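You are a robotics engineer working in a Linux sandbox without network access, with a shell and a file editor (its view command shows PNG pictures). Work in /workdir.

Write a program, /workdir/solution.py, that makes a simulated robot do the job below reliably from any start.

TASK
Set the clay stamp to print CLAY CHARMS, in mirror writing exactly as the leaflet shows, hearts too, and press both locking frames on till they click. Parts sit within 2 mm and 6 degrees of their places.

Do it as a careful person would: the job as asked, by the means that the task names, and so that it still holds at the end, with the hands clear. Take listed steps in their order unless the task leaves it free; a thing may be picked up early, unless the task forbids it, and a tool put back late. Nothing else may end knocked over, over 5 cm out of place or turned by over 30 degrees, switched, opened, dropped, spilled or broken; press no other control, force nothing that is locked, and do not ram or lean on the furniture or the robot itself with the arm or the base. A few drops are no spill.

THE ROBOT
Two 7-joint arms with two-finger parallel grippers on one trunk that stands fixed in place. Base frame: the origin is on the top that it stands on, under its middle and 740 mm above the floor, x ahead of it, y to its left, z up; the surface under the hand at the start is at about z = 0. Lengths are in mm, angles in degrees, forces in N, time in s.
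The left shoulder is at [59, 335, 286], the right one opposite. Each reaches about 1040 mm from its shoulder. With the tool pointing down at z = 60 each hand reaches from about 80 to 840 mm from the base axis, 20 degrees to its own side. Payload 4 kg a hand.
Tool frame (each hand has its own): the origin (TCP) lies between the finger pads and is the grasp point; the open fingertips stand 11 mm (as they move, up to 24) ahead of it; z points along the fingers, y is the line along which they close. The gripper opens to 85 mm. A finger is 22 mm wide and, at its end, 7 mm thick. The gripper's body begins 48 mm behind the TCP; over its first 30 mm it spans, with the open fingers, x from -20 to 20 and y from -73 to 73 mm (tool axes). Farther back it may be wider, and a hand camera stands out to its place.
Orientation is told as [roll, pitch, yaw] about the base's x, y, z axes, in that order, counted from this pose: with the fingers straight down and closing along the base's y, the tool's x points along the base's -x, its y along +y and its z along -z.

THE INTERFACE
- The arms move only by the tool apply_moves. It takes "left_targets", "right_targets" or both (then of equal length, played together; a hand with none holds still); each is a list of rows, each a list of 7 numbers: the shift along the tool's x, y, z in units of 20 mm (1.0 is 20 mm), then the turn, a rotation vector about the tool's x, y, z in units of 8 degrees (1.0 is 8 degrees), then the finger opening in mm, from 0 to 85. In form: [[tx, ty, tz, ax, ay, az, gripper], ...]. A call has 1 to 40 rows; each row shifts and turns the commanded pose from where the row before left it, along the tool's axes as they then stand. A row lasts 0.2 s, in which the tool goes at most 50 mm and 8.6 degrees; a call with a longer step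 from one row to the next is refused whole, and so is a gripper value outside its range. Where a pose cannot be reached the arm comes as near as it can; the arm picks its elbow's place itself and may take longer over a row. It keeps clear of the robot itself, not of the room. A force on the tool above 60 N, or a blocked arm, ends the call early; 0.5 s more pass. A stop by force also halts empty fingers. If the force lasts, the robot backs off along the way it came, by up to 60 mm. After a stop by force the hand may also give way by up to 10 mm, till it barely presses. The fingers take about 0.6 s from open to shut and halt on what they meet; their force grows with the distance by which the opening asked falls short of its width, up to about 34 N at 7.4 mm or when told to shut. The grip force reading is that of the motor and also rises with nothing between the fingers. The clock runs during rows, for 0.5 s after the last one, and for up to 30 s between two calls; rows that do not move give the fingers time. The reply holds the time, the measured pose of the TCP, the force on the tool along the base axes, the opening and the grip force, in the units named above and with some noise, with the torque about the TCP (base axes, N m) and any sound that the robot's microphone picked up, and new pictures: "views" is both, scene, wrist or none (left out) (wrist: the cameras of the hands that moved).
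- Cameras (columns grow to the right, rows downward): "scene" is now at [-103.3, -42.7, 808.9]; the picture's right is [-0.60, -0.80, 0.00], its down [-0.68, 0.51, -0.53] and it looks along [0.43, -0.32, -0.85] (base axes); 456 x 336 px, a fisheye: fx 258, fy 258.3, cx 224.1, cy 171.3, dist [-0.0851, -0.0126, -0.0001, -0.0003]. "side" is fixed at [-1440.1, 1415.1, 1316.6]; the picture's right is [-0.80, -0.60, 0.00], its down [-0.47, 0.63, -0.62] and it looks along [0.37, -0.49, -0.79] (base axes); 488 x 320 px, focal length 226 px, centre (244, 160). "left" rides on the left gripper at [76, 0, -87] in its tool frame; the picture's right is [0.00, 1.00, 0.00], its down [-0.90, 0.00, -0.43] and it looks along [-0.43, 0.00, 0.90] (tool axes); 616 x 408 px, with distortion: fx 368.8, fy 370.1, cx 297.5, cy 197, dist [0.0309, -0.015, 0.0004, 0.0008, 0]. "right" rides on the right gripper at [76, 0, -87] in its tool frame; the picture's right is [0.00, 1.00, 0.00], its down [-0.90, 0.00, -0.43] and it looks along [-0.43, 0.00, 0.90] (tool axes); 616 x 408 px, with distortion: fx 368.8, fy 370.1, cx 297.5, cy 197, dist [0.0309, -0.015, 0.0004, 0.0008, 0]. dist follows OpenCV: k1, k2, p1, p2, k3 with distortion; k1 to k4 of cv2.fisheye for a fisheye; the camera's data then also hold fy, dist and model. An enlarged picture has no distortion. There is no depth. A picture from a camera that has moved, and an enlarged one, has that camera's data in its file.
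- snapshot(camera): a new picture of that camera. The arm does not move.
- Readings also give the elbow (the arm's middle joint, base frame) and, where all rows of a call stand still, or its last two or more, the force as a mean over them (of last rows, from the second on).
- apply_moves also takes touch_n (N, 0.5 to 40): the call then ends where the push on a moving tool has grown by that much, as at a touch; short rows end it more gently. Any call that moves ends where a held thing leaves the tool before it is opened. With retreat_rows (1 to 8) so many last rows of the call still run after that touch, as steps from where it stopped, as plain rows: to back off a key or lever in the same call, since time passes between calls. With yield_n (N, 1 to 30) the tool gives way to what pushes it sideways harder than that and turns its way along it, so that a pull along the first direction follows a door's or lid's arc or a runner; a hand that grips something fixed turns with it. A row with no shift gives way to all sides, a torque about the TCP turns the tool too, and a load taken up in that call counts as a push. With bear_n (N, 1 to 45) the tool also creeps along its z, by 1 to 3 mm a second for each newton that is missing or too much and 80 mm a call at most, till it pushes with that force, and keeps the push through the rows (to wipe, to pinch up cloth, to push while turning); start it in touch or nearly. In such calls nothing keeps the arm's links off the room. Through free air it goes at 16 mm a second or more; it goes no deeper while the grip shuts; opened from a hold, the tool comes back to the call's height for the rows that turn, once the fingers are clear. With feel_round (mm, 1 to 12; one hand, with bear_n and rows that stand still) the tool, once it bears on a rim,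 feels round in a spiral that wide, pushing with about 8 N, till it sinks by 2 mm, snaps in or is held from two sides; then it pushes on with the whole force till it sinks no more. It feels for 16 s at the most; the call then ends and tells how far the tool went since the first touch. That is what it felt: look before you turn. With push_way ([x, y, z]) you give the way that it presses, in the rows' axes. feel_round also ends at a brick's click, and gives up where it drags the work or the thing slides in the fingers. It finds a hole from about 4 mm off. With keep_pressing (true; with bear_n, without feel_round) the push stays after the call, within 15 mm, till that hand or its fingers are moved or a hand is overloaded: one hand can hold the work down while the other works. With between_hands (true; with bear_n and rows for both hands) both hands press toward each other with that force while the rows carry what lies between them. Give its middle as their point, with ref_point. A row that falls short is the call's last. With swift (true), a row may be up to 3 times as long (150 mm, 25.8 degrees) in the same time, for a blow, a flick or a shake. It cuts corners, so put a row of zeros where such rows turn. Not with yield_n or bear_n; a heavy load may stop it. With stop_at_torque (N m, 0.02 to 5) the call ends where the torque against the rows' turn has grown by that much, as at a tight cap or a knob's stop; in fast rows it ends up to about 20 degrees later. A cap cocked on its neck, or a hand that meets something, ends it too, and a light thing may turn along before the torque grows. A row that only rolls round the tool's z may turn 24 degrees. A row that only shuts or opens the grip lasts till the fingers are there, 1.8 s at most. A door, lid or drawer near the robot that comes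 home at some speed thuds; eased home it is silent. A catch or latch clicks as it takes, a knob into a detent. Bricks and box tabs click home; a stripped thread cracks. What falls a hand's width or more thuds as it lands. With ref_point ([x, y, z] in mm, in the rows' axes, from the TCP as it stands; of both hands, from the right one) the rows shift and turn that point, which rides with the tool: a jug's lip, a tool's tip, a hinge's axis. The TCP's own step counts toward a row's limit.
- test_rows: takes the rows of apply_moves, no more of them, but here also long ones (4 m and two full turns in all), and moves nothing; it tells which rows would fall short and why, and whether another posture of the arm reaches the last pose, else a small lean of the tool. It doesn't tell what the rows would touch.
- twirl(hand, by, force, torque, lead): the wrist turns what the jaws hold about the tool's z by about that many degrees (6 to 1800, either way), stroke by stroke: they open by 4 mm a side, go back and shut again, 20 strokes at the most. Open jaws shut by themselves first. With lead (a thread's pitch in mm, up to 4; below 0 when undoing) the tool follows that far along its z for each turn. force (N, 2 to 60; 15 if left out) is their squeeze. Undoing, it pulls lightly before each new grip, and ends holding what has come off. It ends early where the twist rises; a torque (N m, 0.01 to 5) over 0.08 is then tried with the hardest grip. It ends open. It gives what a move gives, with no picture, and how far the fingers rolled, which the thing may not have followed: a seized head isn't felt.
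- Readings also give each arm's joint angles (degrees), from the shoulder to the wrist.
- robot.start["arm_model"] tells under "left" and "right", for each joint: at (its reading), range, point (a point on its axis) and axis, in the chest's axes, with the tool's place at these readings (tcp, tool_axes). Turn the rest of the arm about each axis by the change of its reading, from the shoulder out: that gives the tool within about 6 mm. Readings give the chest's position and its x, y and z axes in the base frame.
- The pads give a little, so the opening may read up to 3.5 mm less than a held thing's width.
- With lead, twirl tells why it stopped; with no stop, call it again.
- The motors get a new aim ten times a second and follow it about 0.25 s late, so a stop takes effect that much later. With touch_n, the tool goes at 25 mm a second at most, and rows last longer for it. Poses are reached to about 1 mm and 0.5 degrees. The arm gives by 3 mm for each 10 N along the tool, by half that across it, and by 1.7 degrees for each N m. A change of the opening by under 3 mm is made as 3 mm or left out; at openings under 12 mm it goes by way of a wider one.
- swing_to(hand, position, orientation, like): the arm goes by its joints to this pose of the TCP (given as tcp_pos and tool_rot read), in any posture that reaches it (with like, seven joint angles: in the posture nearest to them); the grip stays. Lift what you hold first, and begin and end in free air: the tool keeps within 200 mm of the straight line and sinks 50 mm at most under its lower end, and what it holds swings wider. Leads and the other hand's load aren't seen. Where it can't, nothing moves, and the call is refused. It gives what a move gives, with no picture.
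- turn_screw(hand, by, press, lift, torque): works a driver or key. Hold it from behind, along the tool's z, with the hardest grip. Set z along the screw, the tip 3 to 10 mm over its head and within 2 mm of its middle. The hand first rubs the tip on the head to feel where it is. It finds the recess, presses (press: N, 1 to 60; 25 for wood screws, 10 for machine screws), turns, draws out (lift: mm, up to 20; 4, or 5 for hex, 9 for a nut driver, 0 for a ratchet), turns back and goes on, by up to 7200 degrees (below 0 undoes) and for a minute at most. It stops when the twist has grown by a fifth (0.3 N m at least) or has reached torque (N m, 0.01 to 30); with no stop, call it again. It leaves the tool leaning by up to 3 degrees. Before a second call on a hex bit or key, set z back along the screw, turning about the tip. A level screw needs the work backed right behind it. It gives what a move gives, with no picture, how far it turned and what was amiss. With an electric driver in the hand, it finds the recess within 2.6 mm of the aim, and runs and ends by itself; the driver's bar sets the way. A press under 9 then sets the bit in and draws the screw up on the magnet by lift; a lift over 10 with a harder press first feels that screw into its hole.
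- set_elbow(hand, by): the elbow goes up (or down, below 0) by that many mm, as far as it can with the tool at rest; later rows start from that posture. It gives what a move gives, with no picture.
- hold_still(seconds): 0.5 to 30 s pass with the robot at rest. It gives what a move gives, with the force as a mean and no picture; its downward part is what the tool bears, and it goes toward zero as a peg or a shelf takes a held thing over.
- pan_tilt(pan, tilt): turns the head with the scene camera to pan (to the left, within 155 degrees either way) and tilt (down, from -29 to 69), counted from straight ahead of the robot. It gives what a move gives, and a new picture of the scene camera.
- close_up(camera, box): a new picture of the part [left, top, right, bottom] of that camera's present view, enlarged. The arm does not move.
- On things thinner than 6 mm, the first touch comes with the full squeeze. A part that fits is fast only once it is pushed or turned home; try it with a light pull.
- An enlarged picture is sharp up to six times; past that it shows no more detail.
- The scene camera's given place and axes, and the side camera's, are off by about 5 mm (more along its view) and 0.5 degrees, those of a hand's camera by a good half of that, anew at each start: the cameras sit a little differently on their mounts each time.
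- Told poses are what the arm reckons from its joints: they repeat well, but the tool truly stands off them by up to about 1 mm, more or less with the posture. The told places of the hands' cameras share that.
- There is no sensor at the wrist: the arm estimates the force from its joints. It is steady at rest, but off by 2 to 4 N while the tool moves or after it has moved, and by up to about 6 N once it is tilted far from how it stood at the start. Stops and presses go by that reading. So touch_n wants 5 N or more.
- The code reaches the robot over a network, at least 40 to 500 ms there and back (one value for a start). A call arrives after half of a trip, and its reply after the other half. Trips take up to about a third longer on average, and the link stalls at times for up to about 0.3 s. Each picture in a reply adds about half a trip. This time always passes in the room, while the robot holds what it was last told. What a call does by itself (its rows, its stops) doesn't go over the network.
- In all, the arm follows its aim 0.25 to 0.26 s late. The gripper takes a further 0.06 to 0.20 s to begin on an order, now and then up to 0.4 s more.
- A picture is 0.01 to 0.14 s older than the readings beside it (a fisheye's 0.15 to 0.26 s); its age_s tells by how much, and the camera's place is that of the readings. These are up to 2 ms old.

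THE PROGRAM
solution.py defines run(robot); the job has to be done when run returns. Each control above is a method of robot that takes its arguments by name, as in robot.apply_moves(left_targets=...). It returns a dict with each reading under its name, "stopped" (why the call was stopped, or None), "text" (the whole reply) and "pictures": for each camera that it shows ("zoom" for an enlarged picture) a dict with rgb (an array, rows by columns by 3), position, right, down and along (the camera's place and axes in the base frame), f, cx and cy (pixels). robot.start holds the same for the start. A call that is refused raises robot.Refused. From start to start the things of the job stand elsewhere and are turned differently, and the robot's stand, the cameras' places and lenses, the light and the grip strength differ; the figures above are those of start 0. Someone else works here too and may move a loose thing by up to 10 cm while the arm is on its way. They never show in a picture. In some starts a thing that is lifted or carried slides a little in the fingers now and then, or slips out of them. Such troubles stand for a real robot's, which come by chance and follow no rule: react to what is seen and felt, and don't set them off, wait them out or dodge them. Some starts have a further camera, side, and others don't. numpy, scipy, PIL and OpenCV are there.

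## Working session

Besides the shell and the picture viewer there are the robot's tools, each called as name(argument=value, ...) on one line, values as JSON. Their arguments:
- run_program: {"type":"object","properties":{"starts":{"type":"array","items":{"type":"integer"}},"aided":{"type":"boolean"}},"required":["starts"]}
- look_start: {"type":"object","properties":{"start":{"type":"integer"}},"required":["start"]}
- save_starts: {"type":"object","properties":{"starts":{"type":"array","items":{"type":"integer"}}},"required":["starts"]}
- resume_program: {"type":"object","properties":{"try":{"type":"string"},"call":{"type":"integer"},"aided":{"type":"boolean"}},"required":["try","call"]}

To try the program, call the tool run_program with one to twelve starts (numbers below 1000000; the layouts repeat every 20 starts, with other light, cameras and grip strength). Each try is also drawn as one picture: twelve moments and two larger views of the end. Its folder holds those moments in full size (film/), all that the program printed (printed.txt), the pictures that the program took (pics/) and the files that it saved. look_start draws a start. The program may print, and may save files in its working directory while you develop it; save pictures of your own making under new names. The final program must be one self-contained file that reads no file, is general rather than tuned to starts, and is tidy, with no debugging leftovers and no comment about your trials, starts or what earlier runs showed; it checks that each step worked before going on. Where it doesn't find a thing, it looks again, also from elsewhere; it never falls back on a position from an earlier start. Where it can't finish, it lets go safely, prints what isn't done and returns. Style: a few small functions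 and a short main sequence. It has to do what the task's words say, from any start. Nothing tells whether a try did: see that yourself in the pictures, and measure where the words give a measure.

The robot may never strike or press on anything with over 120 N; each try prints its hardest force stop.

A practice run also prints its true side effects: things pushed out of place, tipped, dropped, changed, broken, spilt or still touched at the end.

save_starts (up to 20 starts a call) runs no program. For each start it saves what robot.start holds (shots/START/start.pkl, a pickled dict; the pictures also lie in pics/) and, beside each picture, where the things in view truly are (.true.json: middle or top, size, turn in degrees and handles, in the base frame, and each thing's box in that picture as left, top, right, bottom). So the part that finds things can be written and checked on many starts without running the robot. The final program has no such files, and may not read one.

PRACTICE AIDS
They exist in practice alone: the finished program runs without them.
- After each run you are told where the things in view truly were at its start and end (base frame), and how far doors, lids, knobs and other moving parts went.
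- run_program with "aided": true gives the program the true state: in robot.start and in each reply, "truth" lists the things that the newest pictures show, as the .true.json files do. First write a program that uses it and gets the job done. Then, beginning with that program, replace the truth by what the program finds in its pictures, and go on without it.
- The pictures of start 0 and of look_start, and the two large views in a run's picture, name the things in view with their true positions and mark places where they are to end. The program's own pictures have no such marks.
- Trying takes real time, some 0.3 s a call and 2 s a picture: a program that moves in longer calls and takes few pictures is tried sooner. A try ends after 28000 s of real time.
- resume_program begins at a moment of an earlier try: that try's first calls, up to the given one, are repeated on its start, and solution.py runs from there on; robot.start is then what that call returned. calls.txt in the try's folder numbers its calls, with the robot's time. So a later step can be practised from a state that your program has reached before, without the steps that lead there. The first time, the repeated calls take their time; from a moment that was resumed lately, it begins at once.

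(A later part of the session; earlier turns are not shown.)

```bash
cd /workdir && cat src/f_stamp.py src/g_plan.py
```

```text
# ---------------------------------------------------------------- reading stamps

Stamp = collections.namedtuple("Stamp", "pose glyph")

LEVELS = np.array([TABLE_Z, BOARD_Z, BOARD_Z + PLATE_THICK - POCKET_DEPTH, BOARD_Z + PLATE_THICK])
UPRIGHT, LYING = [(0, 0, 0)], [(0, 90, 0), (101.5, 0, 0), (0, -90, 0), (-101.5, 0, 0)]
TIPPED = [(18, 0, 0), (-18, 0, 0), (0, 15, 0), (0, -15, 0)]
LEANING = [(a, 0, 0) for a in (20, 45, 70, 180)] + [(0, a, 0) for a in (20, 45, 70)]


def middle(T):
    return apply(T, STAMP_MIDDLE)


def resting(at, spin, rest):
    """A stamp with its middle over a point and its lowest corner at that point's height."""
    T = pose((*at[:2], 0), (0, 0, spin)) @ pose(turn=rest) @ pose(-STAMP_MIDDLE)
    return raised(T, at[2] - apply(T, STAMP_CORNERS)[:, 2].min())


def settled(T):
    """Where a stamp that is let go ends up: one that is only tipped drops onto its foot."""
    return level(T, apply(T, STAMP_CORNERS)[:, 2].min()) if tilt(T) < 25 else T


@functools.lru_cache(None)
def glyph_image(glyph):
    """A stamp's top at 2 pixels to the millimetre, rows along its x and columns along its y."""
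    image = np.full((36 * 8, 34 * 8), 255, np.uint8)
    lines = [np.round(np.array(stroke)[:, ::-1] * 16 + (135.5, 143.5)).astype(np.int32) for stroke in STROKES[glyph]]
    if glyph == "*":
        cv2.fillPoly(image, lines, 0)
    cv2.polylines(image, lines, False, 0, 4 if glyph == "*" else 42)
    return cv2.GaussianBlur(cv2.resize(image, (34, 36), interpolation=cv2.INTER_AREA).astype(np.float32), (0, 0), 1)


def read_glyph(view, T, turns, reach):
    """The glyph, pose and score that match a stamp's top best, within `reach` mm of T and at one of the turns."""
    n, best = int(2 * reach), []
    grid = np.mgrid[-17.5 - n:18 + n, -16.5 - n:17 + n, 54.4:55].reshape(3, 36 + 2 * n, -1).transpose(1, 2, 0) / 2
    green = cv2.GaussianBlur(view.rgb[..., 1], (0, 0), 0.3 * view.scale(T[:3, 3]))
    for turn in turns:
        turned = T @ pose(turn=(0, 0, turn))
        patch = sample(green, view.project(apply(turned, grid)))
        for glyph in STROKES:
            _, score, _, (y, x) = cv2.minMaxLoc(cv2.matchTemplate(patch, glyph_image(glyph), cv2.TM_CCOEFF_NORMED))
            best.append((score, glyph, turn, (x - n) / 2, (y - n) / 2))
    score, glyph, turn, x, y = max(best)
    return glyph, T @ pose(turn=(0, 0, turn)) @ pose((x, y, 0)), score


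def face_points(solid, chosen):
    """Points spread over a solid's big faces, with their normals."""
    out = []
    for plane in solid.planes[np.abs(solid.planes[:, :3]).max(1) > 0.99]:
        corners = solid.corners[np.abs(solid.corners @ plane[:3] + plane[3]) < 1e-3]
        if chosen(plane):
            out += [np.r_[corners.mean(0) * (1 - k) + c * k, plane[:3]] for c in corners for k in (0.35, 0.75)]
    return np.array(out)


FACES = [(CREAM, face_points(BODY, lambda plane: abs(plane[2]) < 0.5)),
         (TAN, face_points(FOOT, lambda plane: plane[2] < 0.5))]


def colour_match(view, T, grey, shifts=np.zeros((1, 2))):
    """How well the faces in sight show the body's and the foot's colours, for each shift in the picture."""
    total, count = 0, 1e-6
    for colour, faces in FACES:
        points = apply(T, faces[:, :3])
        facing = ((faces[:, 3:] @ T[:3, :3].T) * (view.eye - points)).sum(1) / np.linalg.norm(view.eye - points[0])
        seen = warmth(sample(view.log, view.project(points)[:, None] + shifts)) - grey
        total = total + np.maximum(facing, 0) @ ramp(np.abs(seen - colour - 0.02), 0.17, 0.08)
        count += np.maximum(facing, 0).sum()
    return total / count


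def tumbled_guesses(view, at, grey):
    """The likeliest ways for a stamp to lie near a point, by edges and colours."""
    scale, guesses = view.scale(at), []
    shifts = np.mgrid[-9:10:1.5, -9:10:1.5].reshape(2, -1).T * scale
    smooth = cv2.GaussianBlur(view.log, (0, 0), 0.7 * scale)
    slopes = np.dstack([cv2.Sobel(smooth, -1, *d) * scale / 8 for d in ((1, 0), (0, 1))])
    for rest, spin in itertools.product(UPRIGHT + LYING[:2] + LEANING, range(0, 360, 15)):
        T = pose(at, (0, 0, spin)) @ pose(turn=rest) @ pose(-STAMP_MIDDLE)
        _, uv, normal = visible_edges(view, STAMP, T)
        if len(uv) > 30:
            g = sample(slopes[..., [1, 4]], uv[::2, None] + shifts)
            across = np.abs((g * normal[::2, None]).sum(2))
            edges = (across ** 2 / (np.linalg.norm(g, axis=2) ** 2 + 0.03 ** 2)).mean(0)
            score = edges + 0.5 * colour_match(view, T, grey, shifts)
            shift = view.pose[:3, :2] @ shifts[score.argmax()] / scale
            guesses.append((score.max(), len(guesses), pose(shift) @ T))
    return [T for _, _, T in sorted(guesses, reverse=True)[:12]]


def examine(views, at, grey, blinds):
    """The stamp near a point, or None. Its glyph is None unless it stands upright."""
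    view = views[0]

    def likeliest(guesses, reaches):
        tries = [fit(views, STAMP, T, reaches, (9, 9, 9, 15, 15, 15), blinds) for T in guesses]
        return max(tries, key=lambda t: t[1] + 0.5 * colour_match(view, t[0], grey)[0], default=(None, 0))

    _, T, score = read_glyph(view, pose(at - STAMP_MIDDLE), range(0, 360, 6), 13)
    T, quality = likeliest([T @ pose(turn=(0, 0, a)) for a in (-10, 0, 10) if score > 0.75], (2.5, 2, 1.5, 1, 0.7, 0.5))
    if quality < 0.6:
        T, quality = likeliest(tumbled_guesses(view, at, grey), (3, 2.5, 2, 1.5, 1, 0.7, 0.5))
    if quality < 0.55:
        return None
    if tilt(T) > 5:
        return Stamp(T, None)
    glyph, read, score = read_glyph(view, T, (0, 180), 1.5)
    return Stamp(pose(T[:3, 3], read[:3, :3]), glyph if score > 0.8 else None)


# ---------------------------------------------------------------- choosing grasps

Grasp = collections.namedtuple("Grasp", "pose width cost")
Plan = collections.namedtuple("Plan", "cost grasp opening target")

CROWDING = {8: 0.0, 5: 0.1, 3: 0.4, 2: 1.0, 1: 2.5}


class Terrain:
    """The height of everything on the table, a cell to the millimetre, grown by the margins of CROWDING."""

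    def __init__(self, bodies, leaflet):
        self.xy = np.mgrid[AREA_LOW[0]:AREA_HIGH[0], AREA_LOW[1]:AREA_HIGH[1]].transpose(1, 2, 0)
        height = np.zeros(self.xy.shape[:2], np.float32)
        for corners in sorted((apply(T, solid.corners) for T, solid in bodies), key=lambda c: c[:, 2].max()):
            outline = cv2.convexHull(((corners[:, :2] - AREA_LOW)[:, ::-1] * 16).round().astype(np.int32))
            cv2.fillConvexPoly(height, outline, corners[:, 2].max(), shift=4)
        for (x, y), radius, top in (((0, 0), 55, 90), ((0, 0), 22, 900), ((40, 335), 90, 300), ((40, -335), 90, 300)):
            cv2.circle(height, (int(y - AREA_LOW[1]), int(x - AREA_LOW[0])), radius, top, -1)
        height[:, 0] = 900
        self.height = np.maximum(height, leaflet_height(self.xy, leaflet)).astype(np.float32)
        self.grown = {m: cv2.dilate(self.height, cv2.getStructuringElement(cv2.MORPH_ELLIPSE, (2 * m - 1,) * 2))
                      for m in CROWDING}

    def crowding(self, T, opening):
        """What it costs to hold the hand there: little with room to spare, infinite where it can't be."""
        points = apply(T, hand_points(opening))
        if points[:, 2].min() < TABLE_Z + 2.5:
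            return np.inf
        i, j = np.clip((points[:, :2] - AREA_LOW).round().astype(int), 0, np.subtract(self.height.shape, 1)).T
        cost = next((c for m, c in CROWDING.items() if (points[:, 2] > self.grown[m][i, j] + 2.5).all()), np.inf)
        return cost if cost < np.inf and reachable(T) and reachable(backed(T)) else np.inf

    def free_spots(self, near):
        """Three roomy, flat places that the hand reaches well, on the way between the given points."""
        floor = np.minimum(self.height, BOARD_Z + 1).round()
        flat = (floor <= BOARD_Z) & (cv2.morphologyEx(floor, cv2.MORPH_GRADIENT, np.ones((3, 3))) == 0)
        room = cv2.distanceTransform(flat.astype(np.uint8), cv2.DIST_L2, 5)[::5, ::5]
        xy, spots = self.xy[::5, ::5], []
        score = np.minimum(room, 55) - 0.03 * sum(np.linalg.norm(xy - p[:2], axis=2) for p in near)
        score[(np.abs(np.linalg.norm(xy - SHOULDER[:2], axis=2) - 530) > 100) | (np.abs(xy[..., 1]) > 200)] = -np.inf
        for _ in range(3):
            i, j = np.unravel_index(score.argmax(), score.shape)
            spots.append(np.r_[xy[i, j], floor[5 * i, 5 * j]])
            score[np.linalg.norm(xy - xy[i, j], axis=2) < 100] = -np.inf
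        return spots


@functools.lru_cache(None)
def stamp_grasps(most_lean, least_area):
    """Tool poses in a stamp's axes at which the pads lie on two sides of its body and miss its foot."""
    side, grasps = np.mgrid[-9.5:10, 0:1, 0.5:25].reshape(3, -1).T, []
    for lean, depth, slide in itertools.product(range(-most_lean, most_lean + 1, 10), (-3, 0, 3, 6), range(-8, 9, 2)):
        G = pose((0, 0, 19)) @ DOWN @ pose(turn=(0, lean, 0)) @ pose((slide, 0, depth - tip(19)))
        x, _, z = apply(np.linalg.inv(G), side).T
        touched = side[(np.abs(x) < 11) & (z < tip(19)), 2]
        area = (touched > 10).sum()
        for spin in (0, 90, 180, 270):
            if area >= least_area and (spin % 180 or touched.min() > 12):
                cost = max(0, 1 - area / 220) * 1.5 + 0.01 * abs(slide) + (0.05 if spin % 180 else 0)
                grasps.append(Grasp(pose(turn=(0, 0, spin)) @ G, 20 if spin % 180 else 19, cost))
    return grasps


@functools.lru_cache(None)
def frame_grasps():
    """Tool poses in a frame's axes that take it across its width, best a little toward the camera's end."""
    grasps = []
    for spin, lean, slide in itertools.product((0, 180), range(-24, 25, 8), range(-50, 51, 10)):
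        G = pose((slide, 0, 3.4 + 11 * abs(np.sin(np.radians(lean))))) @ DOWN @ pose(turn=(0, lean, 0))
        grasps.append(Grasp(pose(turn=(0, 0, spin)) @ backed(G, tip(32)), 32, abs(slide + 10) / 40 + abs(lean) / 16))
    return grasps


def best_plan(terrain, tool, thing, grasps, targets, worst):
    """The cheapest way to take a thing and set it on one of the (cost, pose) targets, or None."""
    def effort(T, before):
        lean = tilt(T @ DOWN)
        return (lean / 50) ** 2 + angle(T, before) / 600 if lean < 66 else np.inf

    best = Plan(np.inf, None, None, None)
    for cost, grasp in sorted(((g.cost + effort(thing @ g.pose, tool), g) for g in grasps), key=lambda c: c[0]):
        if cost >= best.cost:
            break
        pick = thing @ grasp.pose
        crowding, opening = min((terrain.crowding(pick, grasp.width + more) + extra, grasp.width + more)
                                for more, extra in ((12, 0), (7, 0.3)))
        if crowding > worst:
            continue
        ranked = [(cost + crowding + extra + effort(T @ grasp.pose, pick), T) for extra, T in targets]
        for total, target in sorted(ranked, key=lambda c: c[0]):
            if total >= best.cost:
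                break
            crowding = terrain.crowding(target @ grasp.pose, grasp.width)
            if crowding <= worst:
                crowding = max(crowding, terrain.crowding(target @ grasp.pose, grasp.width + 8))
            if crowding <= worst and total + crowding < best.cost:
                best = Plan(total + crowding, grasp, opening, target)
    return best if best.grasp else None
```

```bash
cd /workdir && cat src/h_bench.py
```

```text
# ---------------------------------------------------------------- what is known of the table

# Where the hand's camera surveys from: its x, and how far the tool leans outward.
STATIONS = ((760, 25), (530, 25), (330, 25), (300, 0))
SURVEY_Y = (-20, 130, -90)


class Bench:
    """The hand, the loose things, and the slots and rows that are done."""

    def __init__(self, robot):
        self.hand = Hand(robot)
        self.board, self.plate, self.grey = None, pose(turn=(0, 0, 180)), 0.0
        self.stamps, self.frames, self.filled, self.locked = [], [], set(), set()
        self.surveys, self.calibrated = 0, False

    def row_pose(self, row):
        return self.plate @ pose((0, ROW_Y * (1 - 2 * row), PLATE_THICK))

    def slot_pose(self, slot):
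        return self.row_pose(slot[0]) @ pose(((slot[1] - 2.5) * PITCH, 0, -POCKET_DEPTH))

    def floor(self, at):
        on_board = BOARD_Z if covered(at[:2], self.board, 402, 152) else TABLE_Z
        return self.plate[2, 3] + PLATE_THICK if covered(at[:2], self.plate, 90, 52) else on_board

    def mounted(self, but=None):
        """The bodies that stand on the plate."""
        return ([(self.slot_pose(slot), HEAD) for slot in self.filled - {but}]
                + [(self.row_pose(row), bar) for row in self.locked for bar in FRAME.solids])

    def terrain(self, but=None):
        bodies = [(self.board, BOARD_BULK), *((self.plate, solid) for solid in (PLATE_BULK, *PINS)), *self.mounted()]
        bodies += [(stamp.pose, solid) for stamp in self.stamps if stamp is not but for solid in (FOOT, HEAD)]
        return Terrain(bodies + [(T, FRAME_BULK) for T in self.frames if T is not but], self.hand.leaflet)

    def examine(self, views, at):
        """The stamp near a point, set down on what bears it; two views tell that height themselves."""
        stamp = examine(views, at, self.grey, [(self.plate, PLATE_BULK), *self.mounted()])
        if stamp is None:
            return None
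        T, ray = stamp.pose, middle(stamp.pose) - views[0].eye
        lowest = apply(T, STAMP_CORNERS)[:, 2].min()
        if len(views) == 1:
            T = pose(ray / ray[2] * (self.floor(middle(T)) - lowest)) @ T
        nearest = LEVELS[np.abs(LEVELS - T[2, 3]).argmin()]
        return stamp._replace(pose=level(T, nearest) if tilt(T) < 3 and abs(nearest - T[2, 3]) < 2.5 else T)

    def sits_in(self, stamp, slot):
        glyph, place = LAYOUT[slot[0]][slot[1]], self.slot_pose(slot)
        turn = angle(stamp.pose, place)
        return (stamp.glyph == glyph and gap(stamp.pose, place) < 2.5
                and (min(turn, 180 - turn) if glyph in SYMMETRIC else turn) < 5)

    def sits_on(self, frame, row):
        turn = angle(frame, self.row_pose(row))
        return gap(frame, self.row_pose(row)) < 2.5 and min(turn, 180 - turn) < 3


def station(x, y, lean):
    T = tool_pose((0, 0, 0), 180, (0, -lean, 0))
    return pulled_in(pose((x, y, 400) - (T @ CAMERA)[:3, 3]) @ T)


def survey(bench):
    """Looks the whole table over, each time from another line, and reads the stamps that are new."""
    hand, views = bench.hand, []
    stations = [station(x, SURVEY_Y[bench.surveys % len(SURVEY_Y)], lean) for x, lean in STATIONS]
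    bench.surveys += 1
    for T in stations:
        hand.travel(T, 85)
        views.append(hand.look())
    bench.grey = np.nanpercentile(warmth(top_view(views, TABLE_Z)), 30)
    bench.plate = find_plate(views, bench.grey, heading(bench.plate))
    if not bench.calibrated:
        calibrate(bench)
        for view in views:
            view.mount(hand.mount)
    if bench.board is None:
        hand.leaflet, bench.board = find_leaflet(views, bench.grey), find_board(views, bench.grey)
    taken = leaflet_height(CELLS, hand.leaflet) > 5
    for row in bench.locked:
        taken |= covered(CELLS, bench.row_pose(row), 100, 26)
    bench.frames = find_frames(views, bench.grey, taken)
    for slot in bench.filled:
        taken |= covered(CELLS, bench.slot_pose(slot), 17, 16)
    read_stamps(bench, stamp_spots(views, bench.grey, taken), stations, views)
    hand.clear_z = max([CLEAR_Z] + [middle(stamp.pose)[2] + 28 for stamp in bench.stamps])


def read_stamps(bench, spots, stations, views):
    """Takes a close look at each spot where no stamp was known, from the station that sees it best."""
    def best_station(spot):
        around = spot + rectangle(22, 22, 0)
        return np.argmin([np.linalg.norm(view.eye - spot) + 500 * (~view.shows(around)).sum() for view in views])

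    def known(spot, within):
        return any(np.linalg.norm((middle(stamp.pose) - spot)[:2]) < within for stamp in bench.stamps)

    bench.stamps = [stamp for stamp in bench.stamps
                    if any(np.linalg.norm((middle(stamp.pose) - spot)[:2]) < 8 for spot in spots)]
    for k in reversed(range(len(stations))):
        for spot in spots:
            if best_station(spot) == k and not known(spot, 14):
                if gap(bench.hand.aim, stations[k]) > 10:
                    bench.hand.travel(stations[k])
                spot = views[k].locate(views[k].project(spot), bench.floor(spot) + 20) - (0, 0, 6)
                stamp = bench.examine([bench.hand.look(spot, 34)], spot)
                if stamp and not known(middle(stamp.pose), 14):
                    bench.stamps.append(stamp)


def calibrate(bench):
    """Finds how the camera really sits on the hand, from three sides of the plate."""
    hand, seen = bench.hand, []
    for spin in (180, 90, 0):
        hand.hover(tool_pose((*bench.plate[:2, 3], 110), spin), 85)
        view, blinds = hand.look(), bench.mounted()
        T, _ = fit([view], PLATE, bench.plate, (8, 6, 4, 3, 2), (50, 50, 3, 0.3, 0.3, 3), blinds)
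        T, quality = best_fit([view], PLATE, shifted(T, range(-8, 9, 2), (-3, 0, 3)), (2, 1.5, 1, 1, 0.7, 0.7),
                              (9, 9, 3, 0.3, 1, 3), blinds)
        if quality < 0.5:
            raise Trouble("the plate is not where it was")
        seen.append((view.told, np.linalg.inv(view.pose) @ T @ pose((0, 0, PLATE_THICK))))

    def misses(x):
        top, mount = pose((*x[6:8], BOARD_Z + PLATE_THICK), (0, 0, x[8])), pose(x[:3], x[3:6])
        return np.concatenate([twist(top, told @ mount @ T) / (0.3, 0.3, 0.3, 1.5, 0.4, 0.15) for told, T in seen]
                              + [x[:6] / (3, 3, 3, 0.3, 0.3, 0.3)])

    found = least_squares(misses, np.r_[np.zeros(6), bench.plate[:2, 3], heading(bench.plate)])
    if np.abs(found.fun).max() > 6:
        raise Trouble("the views of the plate don't agree")
    x = found.x
    hand.mount, bench.plate, bench.calibrated = pose(x[:3], x[3:6]), pose((*x[6:8], BOARD_Z), (0, 0, x[8])), True


def refit_plate(bench, view, reaches, blinds=()):
    T, quality = fit([view], PLATE, bench.plate, reaches, (5, 5, 0.3, 0.05, 0.05, 2), [*bench.mounted(), *blinds])
    if quality < 0.45:
        raise Trouble("the plate is not where it was")
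    bench.plate = level(T, T[2, 3])


def look_at_plate(bench, tool):
    """Checks the plate's place, ends included, from above it with the tool turned as given."""
    hand = bench.hand
    camera_side = np.r_[(tool @ CAMERA)[:2, 3] - apply(tool, (0, 0, 100))[:2], 0]
    at = bench.plate[:3, 3] + 25 * camera_side / np.linalg.norm(camera_side) + (0, 0, 115)
    hand.hover(pose(at, tool[:3, :3]))
    view = hand.look()
    blinds = held_bodies(hand, view)
    refit_plate(bench, view, (4, 3, 2, 1.5, 1), blinds)
    if fit([view], PLATE_ENDS, bench.plate, (1.5,), (0.01,) * 6, [*bench.mounted(), *blinds])[1] < 0.4:
        raise Trouble("the plate is not where it was")
    return view
```

```bash
cd /workdir && cat src/i_work.py src/z_main.py exp/rec.py build.py
```

```text
# ---------------------------------------------------------------- taking and setting down

def held_bodies(hand, view):
    if not hand.load:
        return []
    T = view.tool @ np.linalg.inv(hand.load.grasp)
    return [(T, solid) for solid in ((FOOT, HEAD) if hand.load.shape is STAMP else FRAME.solids)]


def two_views(hand, tool, at, half, opening):
    """Looks at a point from beside and from the place where the hand starts down to the tool pose."""
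    views = []
    for T in (backed(tool, 60) @ pose((-40, 0, 0)), backed(tool)):
        hand.hover(off_mast(T) if not views else T, opening)
        views.append(hand.look(at, half))
    return views


def take(hand, shape, thing, plan):
    """Grips a thing and lifts it a little. Returns False, with open fingers, if it resists that pull."""
    tool = thing @ plan.grasp.pose
    hand.travel(backed(tool, 35), plan.opening)
    if not hand.feel(tool, 12):
        raise Trouble("the fingers met something on the way down")
    hand.grip(0)
    hand.load = Load(shape, np.linalg.inv(thing) @ hand.tool, plan.grasp.width, hand.aim)
    if abs(hand.width - plan.grasp.width) > 2.5:
        hand.grip(plan.opening)
        hand.load = None
        raise Trouble("the grip missed")
    if hand.feel(raised(hand.aim, 8), 10):
        return True
    if not hand.holds():
        raise Trouble("the load slipped out")
    release(hand)
    return False


def measure_load(hand, view):
    """Finds how the load really lies between the pads, where it can only slide and pitch."""
    load = hand.load
    held = pose((0, -(np.linalg.inv(load.grasp))[1, 3], 0)) @ np.linalg.inv(load.grasp)
    closing = np.abs(load.grasp[:3, 1])
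    free = np.r_[4 - 3.7 * closing, 0.6 + 8 * closing]
    for shifts in ([(0, 0, 0)], itertools.product((-4, 0, 4), (0, 4), (-16, -8, 0, 8, 16))):
        guesses = [view.tool @ pose((x, 0, z + 20), (0, pitch, 0)) @ backed(np.eye(4), 20) @ held for x, z, pitch in shifts]
        T, quality = max((fit([view], load.shape, T, (2, 1.5, 1, 0.7, 0.5), free) for T in guesses), key=lambda t: t[1])
        if quality > 0.55:
            hand.load = load._replace(grasp=np.linalg.inv(T) @ view.tool)
            return
    raise Trouble("what the hand holds can't be made out")


def bring_over(hand, target, half):
    """Carries the load over its target and measures it there. Returns the picture."""
    hand.hover(target @ hand.load.grasp)
    view = hand.look(apply(hand.tool, (0, 0, 35)), half)
    measure_load(hand, view)
    return view


def lower(hand, target, near):
    """Lowers the load onto its target, feeling round if it catches. Returns whether it came that near."""
    goal = target @ hand.load.grasp
    hand.glide(line(hand.aim, hand.lifted(goal), 10))
    hand.feel(raised(goal, -0.3), 10)
    if hand.tool[2, 3] - goal[2, 3] > near:
        hand.press(8, feel_round=2)
    if not hand.holds():
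        raise Trouble("the load slipped out")
    return hand.tool[2, 3] - goal[2, 3] < near


def release(hand):
    hand.grip(hand.load.width + 8)
    hand.load = None
    hand.rise()


def let_go(hand):
    """Sets what is still held back where it was taken, and lifts the hand clear."""
    if hand.holds():
        hand.hover(hand.load.origin)
        hand.feel(hand.load.origin, 8)
        release(hand)
    hand.load = None
    hand.rise()


# ---------------------------------------------------------------- the steps

def plan_stamp(bench, stamp, slot):
    """A plan that puts the stamp in the slot, else one that stands it where it can be taken better."""
    terrain, tool, glyph = bench.terrain(but=stamp), bench.hand.aim, LAYOUT[slot[0]][slot[1]]
    pockets = [(0, bench.slot_pose(slot) @ pose(turn=(0, 0, turn))) for turn in (0, 180)
               if stamp.glyph == glyph and (turn == 0 or glyph in SYMMETRIC)]
    spots = terrain.free_spots([stamp.pose[:3, 3], bench.plate[:3, 3]])

    def stages(rests, cost=0):
        poses = [(k, resting(spot, spin, rest)) for k, spot in enumerate(spots) for spin in range(0, 360, 30)
                 for rest in rests]
        return [(cost + 0.2 * k + 0.005 * abs(T[:2, 2] @ (T[:2, 3] - SHOULDER[:2])), T) for k, T in poses]

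    fallen = tilt(stamp.pose) > 25
    options = [(pockets, stamp_grasps(20, 170)),
               (stages(UPRIGHT) + stages(TIPPED if fallen else [], 0.4), stamp_grasps(100, 80)),
               (stages(LYING if fallen else []), stamp_grasps(100, 80))]
    for worst, (targets, grasps) in itertools.product((1.3, 3), options):
        plan = best_plan(terrain, tool, stamp.pose, grasps, targets, worst) if targets else None
        if plan:
            return plan, targets is pockets
    raise Trouble("a stamp can't be reached")


def choose_stamp(bench, glyph):
    """What strayed onto the plate comes first, then a stamp with that glyph, then one that can't be read."""
    def distance(stamp):
        return tilt(stamp.pose) * 10 + gap(stamp.pose, bench.plate)

    strays = [stamp for stamp in bench.stamps if covered(middle(stamp.pose)[:2], bench.plate, 92, 54)]
    fitting, unread = ([stamp for stamp in bench.stamps if stamp.glyph == g] for g in (glyph, None))
    if not strays + fitting + unread:
        raise Trouble(f"no stamp {glyph} is in sight")
    return min(strays or fitting or unread, key=distance)


def set_stamp(bench, slot):
    """Moves one stamp: into the slot if it can go there at once, else to a better place."""
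    hand, rough = bench.hand, choose_stamp(bench, LAYOUT[slot[0]][slot[1]])
    plan, _ = plan_stamp(bench, rough, slot)
    at = middle(rough.pose)
    stamp = bench.examine(two_views(hand, rough.pose @ plan.grasp.pose, at, 36, plan.opening), at)
    bench.stamps = [other for other in bench.stamps if other is not rough]
    if stamp is None:
        raise Trouble("a stamp is not where it was")
    if bench.sits_in(stamp, slot):
        bench.filled.add(slot)
        return
    if stamp.glyph not in (None, rough.glyph):
        bench.stamps.append(stamp)
        return
    plan, direct = plan_stamp(bench, stamp, slot)
    if not take(hand, STAMP, stamp.pose, plan):
        raise Trouble("a stamp is stuck")
    if direct:
        insert(bench, slot, np.linalg.inv(bench.plate) @ plan.target)
    else:
        restage(bench, plan.target, stamp.glyph)


def restage(bench, target, glyph):
    bring_over(bench.hand, target, 36)
    lower(bench.hand, target, np.inf)
    release(bench.hand)
    bench.stamps.append(Stamp(settled(target), glyph))


def fit_on_plate(bench, place, half, near):
    """Brings the load down on its place, which is given in the plate's axes."""
    hand = bench.hand
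    look_at_plate(bench, bench.plate @ place @ hand.load.grasp)
    for _ in range(3):
        view = bring_over(hand, bench.plate @ place, half)
        refit_plate(bench, view, (1.5, 1, 0.7), held_bodies(hand, view))
        if lower(hand, bench.plate @ place, near):
            return
    raise Trouble("a part won't go into its place")


def insert(bench, slot, place):
    """Lowers the held stamp into its pocket, lets go and checks how it sits."""
    hand = bench.hand
    fit_on_plate(bench, place, 55, 3.5)
    release(hand)
    hand.hover(hand.aim @ pose((-25, 0, -15)))
    at = middle(bench.slot_pose(slot))
    if not seated(bench, hand.look(at, 30), slot):
        raise Trouble("a stamp doesn't sit in its pocket")
    bench.filled.add(slot)


def seated(bench, view, slot):
    blinds = [(bench.plate, PLATE_BULK), *bench.mounted(but=slot)]
    T, quality = fit([view], STAMP, bench.slot_pose(slot), (1.5, 1, 0.7, 0.5), (3, 3, 3, 4, 4, 4), blinds)
    glyph, _, score = read_glyph(view, T, (0,), 1)
    return quality > 0.45 and score > 0.8 and bench.sits_in(Stamp(T, glyph), slot)


def plan_frame(bench, frame, row):
    targets = [(0, bench.row_pose(row) @ pose(turn=(0, 0, turn))) for turn in (0, 180)]
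    plan = best_plan(bench.terrain(), bench.hand.aim, frame, frame_grasps(), targets, 3)
    if plan is None:
        raise Trouble("a frame can't be reached")
    return plan


def lock_row(bench, row):
    """Takes the frame on the row's side, sets it over the stamps and the pins, and presses it home."""
    hand = bench.hand
    if not bench.frames:
        raise Trouble("no frame is in sight")
    bench.frames.sort(key=lambda T: gap(T, bench.row_pose(1 - row)) - gap(T, bench.row_pose(row)))
    rough = bench.frames.pop()
    plan = plan_frame(bench, rough, row)
    views = two_views(hand, rough @ plan.grasp.pose, rough[:3, 3], 120, plan.opening)
    frame, quality = best_fit(views, FRAME, shifted(rough, (-5, 0, 5), (-3, 0, 3), (-3, 0, 3)),
                              (3, 2, 1.5, 1, 0.7), (9, 9, 9, 6, 6, 6), [(bench.plate, PLATE_BULK), *bench.mounted()])
    if quality < 0.5:
        raise Trouble("a frame is not where it was")
    plan = plan_frame(bench, frame, row)
    if take(hand, FRAME, frame, plan):
        fit_on_plate(bench, np.linalg.inv(bench.plate) @ plan.target, 120, 4)
        release(hand)
        press_frame(bench, row)
    elif not bench.sits_on(frame, row):
        raise Trouble("a frame is stuck")
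    bench.locked.add(row)


def press_frame(bench, row):
    """Presses on the frame's long bars, a fingertip on either side of the stamps, till it clicks."""
    hand, top = bench.hand, raised(bench.row_pose(row), 10)
    tool = min((backed(top @ pose(turn=(0, 0, turn)) @ DOWN, tip(24)) for turn in (0, 180)),
               key=lambda T: angle(T, hand.aim))
    hand.travel(backed(tool, 25), 24)
    hand.heard = ""
    hand.feel(tool, 6)
    if gap(hand.tool, tool) > 5:
        raise Trouble("a frame stands too high")
    for force in (32, 44):
        hand.press(force)
        if "snap" in hand.heard or "click" in hand.heard:
            return hand.rise()
    raise Trouble("a frame did not click")


def inspect(bench):
    """Looks at everything on the plate. Returns the filled slots and the locked rows that are amiss."""
    hand = bench.hand
    hand.hover(tool_pose((*bench.plate[:2, 3], 110), heading(bench.plate) - 90), 85)
    view = hand.look()
    refit_plate(bench, view, (4, 3, 2, 1.5, 1))
    slots = {slot for slot in bench.filled if not seated(bench, hand.look(middle(bench.slot_pose(slot)), 30), slot)}
    heads = [(bench.slot_pose(slot), HEAD) for slot in bench.filled]
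    fits = {row: fit([view], FRAME, bench.row_pose(row), (3, 2, 1.5, 1), (3, 3, 3, 2, 2, 2), heads)
            for row in bench.locked}
    return slots, {row for row, (T, quality) in fits.items() if quality < 0.45 or not bench.sits_on(T, row)}


# ---------------------------------------------------------------- the job

def next_step(bench):
    """Does what comes next: the stamps row by row, then the frames. Returns False when nothing is left."""
    empty = [slot for slot in SLOTS if slot not in bench.filled]
    unlocked = [row for row in range(2) if row not in bench.locked]
    if empty:
        set_stamp(bench, empty[0])
    elif unlocked:
        amiss = {slot for slot in inspect(bench)[0] if slot[0] in unlocked}
        if amiss:
            bench.filled -= amiss
            raise Trouble("a stamp no longer sits in its pocket")
        lock_row(bench, unlocked[0])
    return bool(empty or unlocked)


def report(bench, slots, rows):
    for row, column in sorted(set(SLOTS) - bench.filled | slots):
        print(f"Not done: the stamp {LAYOUT[row][column]} in row {row + 1}, pocket {column + 1}")
    for row in sorted({0, 1} - bench.locked | rows):
        print(f"Not done: the frame of row {row + 1}")


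def run(robot):
    bench, lost, amiss = Bench(robot), True, (set(), set())
    park_right_arm(robot)
    troubles = 0
    for _ in range(60):
        try:
            if lost:
                let_go(bench.hand)
                survey(bench)
                lost = False
            if not next_step(bench):
                amiss = inspect(bench)
                break
        except (Trouble, robot.Refused) as trouble:
            print(f"Looking again: {trouble}")
            lost = True
            troubles += 1
            if troubles > 5:
                break
    let_go(bench.hand)
    report(bench, *amiss)
import pickle, time, traceback
class Rec:
    def __init__(s, robot):
        s.r=robot; s.Refused=robot.Refused; s.start=robot.start; s.start.setdefault('pictures',{}).setdefault('left',{'cx':303,'cy':202,'f':369}); s.log=[('start',{},s.strip(robot.start))]; s.t=0; s.pics=0
    def strip(s,o):
        o=dict(o); o['pictures']={k:{a:b for a,b in p.items() if a!='rgb'} for k,p in o.get('pictures',{}).items()}
        return o
    def __getattr__(s,name):
        def call(**k):
            try: o=getattr(s.r,name)(**k)
            except s.Refused as e:
                s.log.append((name,k,{'refused':str(e)})); say('REFUSED',name,e); raise
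            s.log.append((name,k,s.strip(o))); s.t=o.get('t',s.t); s.pics+=name=='close_up'
            if o.get('stopped'): say('   stopped:',o['stopped'][:90],o.get('left_ft_force'))
            if name=='swing_to' and k['hand']=='left': say('   UNFLIP',o['left_joint angles'])
            if 'short by' in o['text']: say('   short:',[l for l in o['text'].split('\n') if 'short by' in l][0][:200])
            for l in o['text'].split('\n'):
                if 'heard' in l.lower(): say('   SOUND',l[:150])
            return o
        return call
    def save(s): pickle.dump(s.log,open('log.pkl','wb'))
def say(*a):
    with open('detail.txt','a') as f: print('#%d p%d %.0fs'%(len(REC.log)-1,REC.pics,REC.t),*a,file=f)
def brief(T): return '(%.1f %.1f %.1f h%.1f t%.1f)'%(*T[:3,3],heading(T),tilt(T))
def spy(name,after=None,before=None,owner=None):
    f=getattr(owner,name) if owner else globals().get(name)
    if f is None: return
    def g(*a,**k):
        pre=before(*a,**k) if before else None
        try: r=f(*a,**k)
        except Trouble as e:
            if not hasattr(e,'said'): e.said=1; say('TROUBLE in',name,e)
            raise
        if after: say(name,after(r,pre,*a,**k))
        return r
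    if owner: setattr(owner,name,g)
    else: globals()[name]=g
LASTFIT=[0]
_fit=fit
def fit(*a,**k):
    r=_fit(*a,**k); LASTFIT[0]=max(LASTFIT[0],r[1]); return r
def q():
    v=LASTFIT[0]; LASTFIT[0]=0; return 'q%.2f'%v
spy('survey',lambda r,p,b:'plate %s stamps %s frames %s leaflet %s'%(brief(b.plate),' '.join('%s(%.0f,%.0f)'%(s.glyph,*s.pose[:2,3]) for s in b.stamps),[brief(T) for T in b.frames],b.hand.leaflet))
spy('calibrate',lambda r,p,b:twist(np.eye(4),b.hand.mount).round(2).tolist())
spy('examine',lambda r,p,b,views,at:'%d %s %s'%(len(views),r and (r.glyph,brief(r.pose)),q()),lambda *a:q(),owner=Bench)
spy('plan_stamp',lambda r,p,b,st,slot:'%s %s direct=%s cost %.1f open %d lean %.0f -> %s'%(slot,st.glyph,r[1],r[0].cost,r[0].opening,tilt(st.pose@r[0].grasp.pose@DOWN),brief(r[0].target)))
spy('take',lambda r,p,h,*a:'%s width %.1f force %s'%(r,h.width,h.reply['left_ft_force']))
spy('measure_load',lambda r,p,h,v:'%s %s'%(twist(np.linalg.inv(p),np.linalg.inv(h.load.grasp)).round(1),q()),lambda h,v:(q(),h.load.grasp)[1])
spy('refit_plate',lambda r,p,b,*a:'%s %s'%(twist(p,b.plate).round(1)[[0,1,2,5]],q()),lambda b,*a:(q(),b.plate)[1])
spy('lower',lambda r,p,h,T,*a:'%s off %s force %s'%(r,twist(T,h.tool@np.linalg.inv(h.load.grasp)).round(1),h.reply['left_ft_force']))
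spy('press',lambda r,p,h,*a,**k:'%s moved %s force %s'%(a,(h.tool[:3,3]-p).round(1),h.reply['left_ft_force']),lambda h,*a,**k:h.tool[:3,3],owner=Hand)
spy('plan_frame',lambda r,p,b,F,row:'%s %s cost %.1f open %d lean %.0f %s'%(row,brief(F),r.cost,r.opening,tilt(F@r.grasp.pose@DOWN),q()))
spy('seated',lambda r,p,*a:'%s %s'%(r,q()),lambda *a:q())
spy('inspect',lambda r,p,*a:r)
for n in ('look_at_plate','set_stamp','insert','fit_on_plate','restage','let_go','lock_row','press_frame'): spy(n)
_run=run
def run(robot):
    global REC
    np.set_printoptions(suppress=True,linewidth=200,precision=1)
    REC=Rec(robot); t0=time.time()
    try: _run(REC)
    finally:
        REC.save(); print('calls',len(REC.log),'pics',REC.pics,'sim %.0f'%REC.t,'real %.0f'%(time.time()-t0))
import sys,glob,os
# usage: build.py letters [extra files...]
letters=sys.argv[1]
out=''.join(open(f).read() for f in sorted(glob.glob('/workdir/src/*.py')) if letters=='all' or os.path.basename(f)[0] in letters)
for f in sys.argv[2:]: out+='\n\n'+open(f).read()
open('/workdir/solution.py','w').write(out)
print(len(out.splitlines()),'lines')
```

```bash
cd /workdir && ls runs | tail -40 && cat data.py dev.py && for s in 0 1 2 3 4 5 14 18 19; do echo "== $s"; grep -c . runs/017_start$s/detail.txt; grep -E "TROUBLE|REFUSED" runs/017_start$s/detail.txt | cut -c1-170; done
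```

```text
002_start1
003_start0
004_start0
005_start0
006_start0
007_start7
007_start9
008_start0
008_start1
008_start12
008_start13
008_start14
008_start15
008_start17
008_start18
008_start19
008_start2
008_start5
009_start8
010_start0
010_start17
010_start19
011_start0
012_start19
013_start17
014_start17
015_start17
016_start17
017_start0
017_start1
017_start14
017_start18
017_start19
017_start2
017_start3
017_start4
017_start5
from dev import *
def runs(): return {int(d.split('start')[1]):d for d in sorted(glob.glob('/workdir/runs/*')) if os.path.exists(d+'/man.pkl')}
def load(s):
    d=runs()[s]; man,things=pickle.load(open(d+'/man.pkl','rb')); log=pickle.load(open(d+'/log.pkl','rb'))
    return d,man,things,log
def picfile(d,log,n):
    files=sorted(glob.glob(d+'/pics/*_zoom.png'),key=lambda f:int(os.path.basename(f).split('_')[0]))
    return files[sum(l[0]=='close_up' for l in log[:n])]
def picture(d,log,n):
    p=dict(log[n][2]['pictures']['zoom']); p['rgb']=cv2.imread(picfile(d,log,n))[...,::-1].copy(); return p
def mkview(g,d,log,n,mount=None):
    v=g['View'](picture(d,log,n),np.eye(4) if mount is None else mount); v.tool=v.told@np.linalg.inv(g['CAMERA'])
    for solid in g['finger_solids'](round([l[2]['left_grip_width'] for l in log[:n] if 'left_grip_width' in l[2]][-1])): v.cover(g['apply'](v.tool,solid.corners))
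    return v
import json,glob,pickle,os,sys,time
def load_src(g,names):
    for f in sorted(glob.glob('/workdir/src/*.py')):
        if os.path.basename(f)[0] in names: exec(compile(open(f).read(),f,'exec'),g)
import cv2,numpy as np
np.set_printoptions(suppress=True,linewidth=200,precision=2)
def pic(path):
    path=path.replace('.png','')
    p=json.load(open(path+'.json')); p['rgb']=cv2.imread(path+'.png')[...,::-1].copy(); return p
def tile(ims,cols,out,scale=1):
    ims=[cv2.resize(np.clip(i,0,255).astype(np.uint8),None,fx=scale,fy=scale,interpolation=cv2.INTER_AREA if scale<1 else cv2.INTER_CUBIC) for i in ims]
    h=max(i.shape[0] for i in ims); w=max(i.shape[1] for i in ims)
    M=np.zeros(((len(ims)+cols-1)//cols*h,cols*w,3),np.uint8)
    for k,i in enumerate(ims): M[k//cols*h:k//cols*h+i.shape[0],k%cols*w:k%cols*w+i.shape[1]]=i if i.ndim==3 else i[...,None]
    cv2.imwrite(out,M[...,::-1])
def dots(im,uv,col=(0,255,0),r=1):
    for u,v in uv: cv2.circle(im,(int(u*16),int(v*16)),int(r*16),col,-1,cv2.LINE_AA,4)
    return im
== 0
222
#420 p122 794s TROUBLE in take the grip missed
#440 p129 834s TROUBLE in take the grip missed
#461 p137 878s TROUBLE in take the grip missed
#490 p151 947s TROUBLE in take the grip missed
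#506 p159 980s TROUBLE in set_stamp a stamp is not where it was
== 1
228
#392 p116 685s TROUBLE in take the grip missed
#414 p124 728s TROUBLE in measure_load what the hand holds can't be made out
#438 p131 776s TROUBLE in take the grip missed
#463 p145 831s TROUBLE in set_stamp a stamp is not where it was
#484 p153 876s TROUBLE in measure_load what the hand holds can't be made out
#486 p153 879s TROUBLE in let_go stopped in row 6 (left hand): the held thing left the tool; the commanded pose is now the measured one
== 2
330
#372 p104 616s TROUBLE in press_frame stopped in row 3 (left hand): the held thing left the tool; the commanded pose is now the measured one
#433 p137 732s TROUBLE in take the grip missed
#533 p183 878s TROUBLE in take the grip missed
#590 p211 972s TROUBLE in press_frame stopped in row 3 (left hand): the held thing left the tool; the commanded pose is now the measured one
== 3
337
#259 p77 489s TROUBLE in fit_on_plate a part won't go into its place
#449 p134 853s TROUBLE in take the grip missed
#523 p167 973s TROUBLE in press_frame stopped in row 2 (left hand): the held thing left the tool; the commanded pose is now the measured one
#559 p190 1032s TROUBLE in plan_frame a frame can't be reached
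#631 p226 1130s TROUBLE in press_frame stopped in row 3 (left hand): the held thing left the tool; the commanded pose is now the measured one
== 4
237
#408 p133 636s TROUBLE in set_stamp a stamp is not where it was
#429 p140 675s TROUBLE in take the grip missed
#448 p147 708s TROUBLE in take the grip missed
#478 p161 771s TROUBLE in take the grip missed
#498 p168 805s TROUBLE in take the grip missed
== 5
265
#258 p70 450s TROUBLE in insert a stamp doesn't sit in its pocket
#284 p83 510s TROUBLE in set_stamp a stamp is not where it was
#300 p90 546s TROUBLE in set_stamp a stamp is not where it was
#473 p141 857s TROUBLE in press_frame stopped in row 2 (left hand): the held thing left the tool; the commanded pose is now the measured one
#511 p165 921s TROUBLE in plan_frame a frame can't be reached
#548 p184 979s TROUBLE in lock_row a frame is stuck
== 14
97
#204 p54 353s REFUSED swing_to it found no way there; nothing moved
#206 p54 354s REFUSED swing_to it found no way there; nothing moved
#208 p54 355s REFUSED swing_to it found no way there; nothing moved
#210 p54 356s REFUSED swing_to it found no way there; nothing moved
#212 p54 358s REFUSED swing_to it found no way there; nothing moved
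#214 p54 359s REFUSED swing_to it found no way there; nothing moved
#216 p54 362s REFUSED swing_to it found no way there; nothing moved
== 18
94
#78 p32 124s TROUBLE in look_at_plate stopped in row 4 (left hand): the held thing left the tool; the commanded pose is now the measured one
#127 p50 214s TROUBLE in set_stamp a stamp is not where it was
#145 p58 246s TROUBLE in plan_stamp a stamp can't be reached
#167 p71 285s TROUBLE in plan_stamp a stamp can't be reached
#189 p84 323s TROUBLE in set_stamp a stamp is not where it was
#215 p92 370s REFUSED swing_to it found no way there; nothing moved
#217 p92 371s REFUSED swing_to it found no way there; nothing moved
== 19
298
#316 p88 632s TROUBLE in set_stamp a stamp is not where it was
#433 p135 877s TROUBLE in press_frame stopped in row 3 (left hand): the held thing left the tool; the commanded pose is now the measured one
#507 p171 1002s TROUBLE in press_frame stopped in row 2 (left hand): the held thing left the tool; the commanded pose is now the measured one
#525 p178 1043s TROUBLE in refit_plate the plate is not where it was
#562 p203 1116s TROUBLE in plan_frame a frame can't be reached
```

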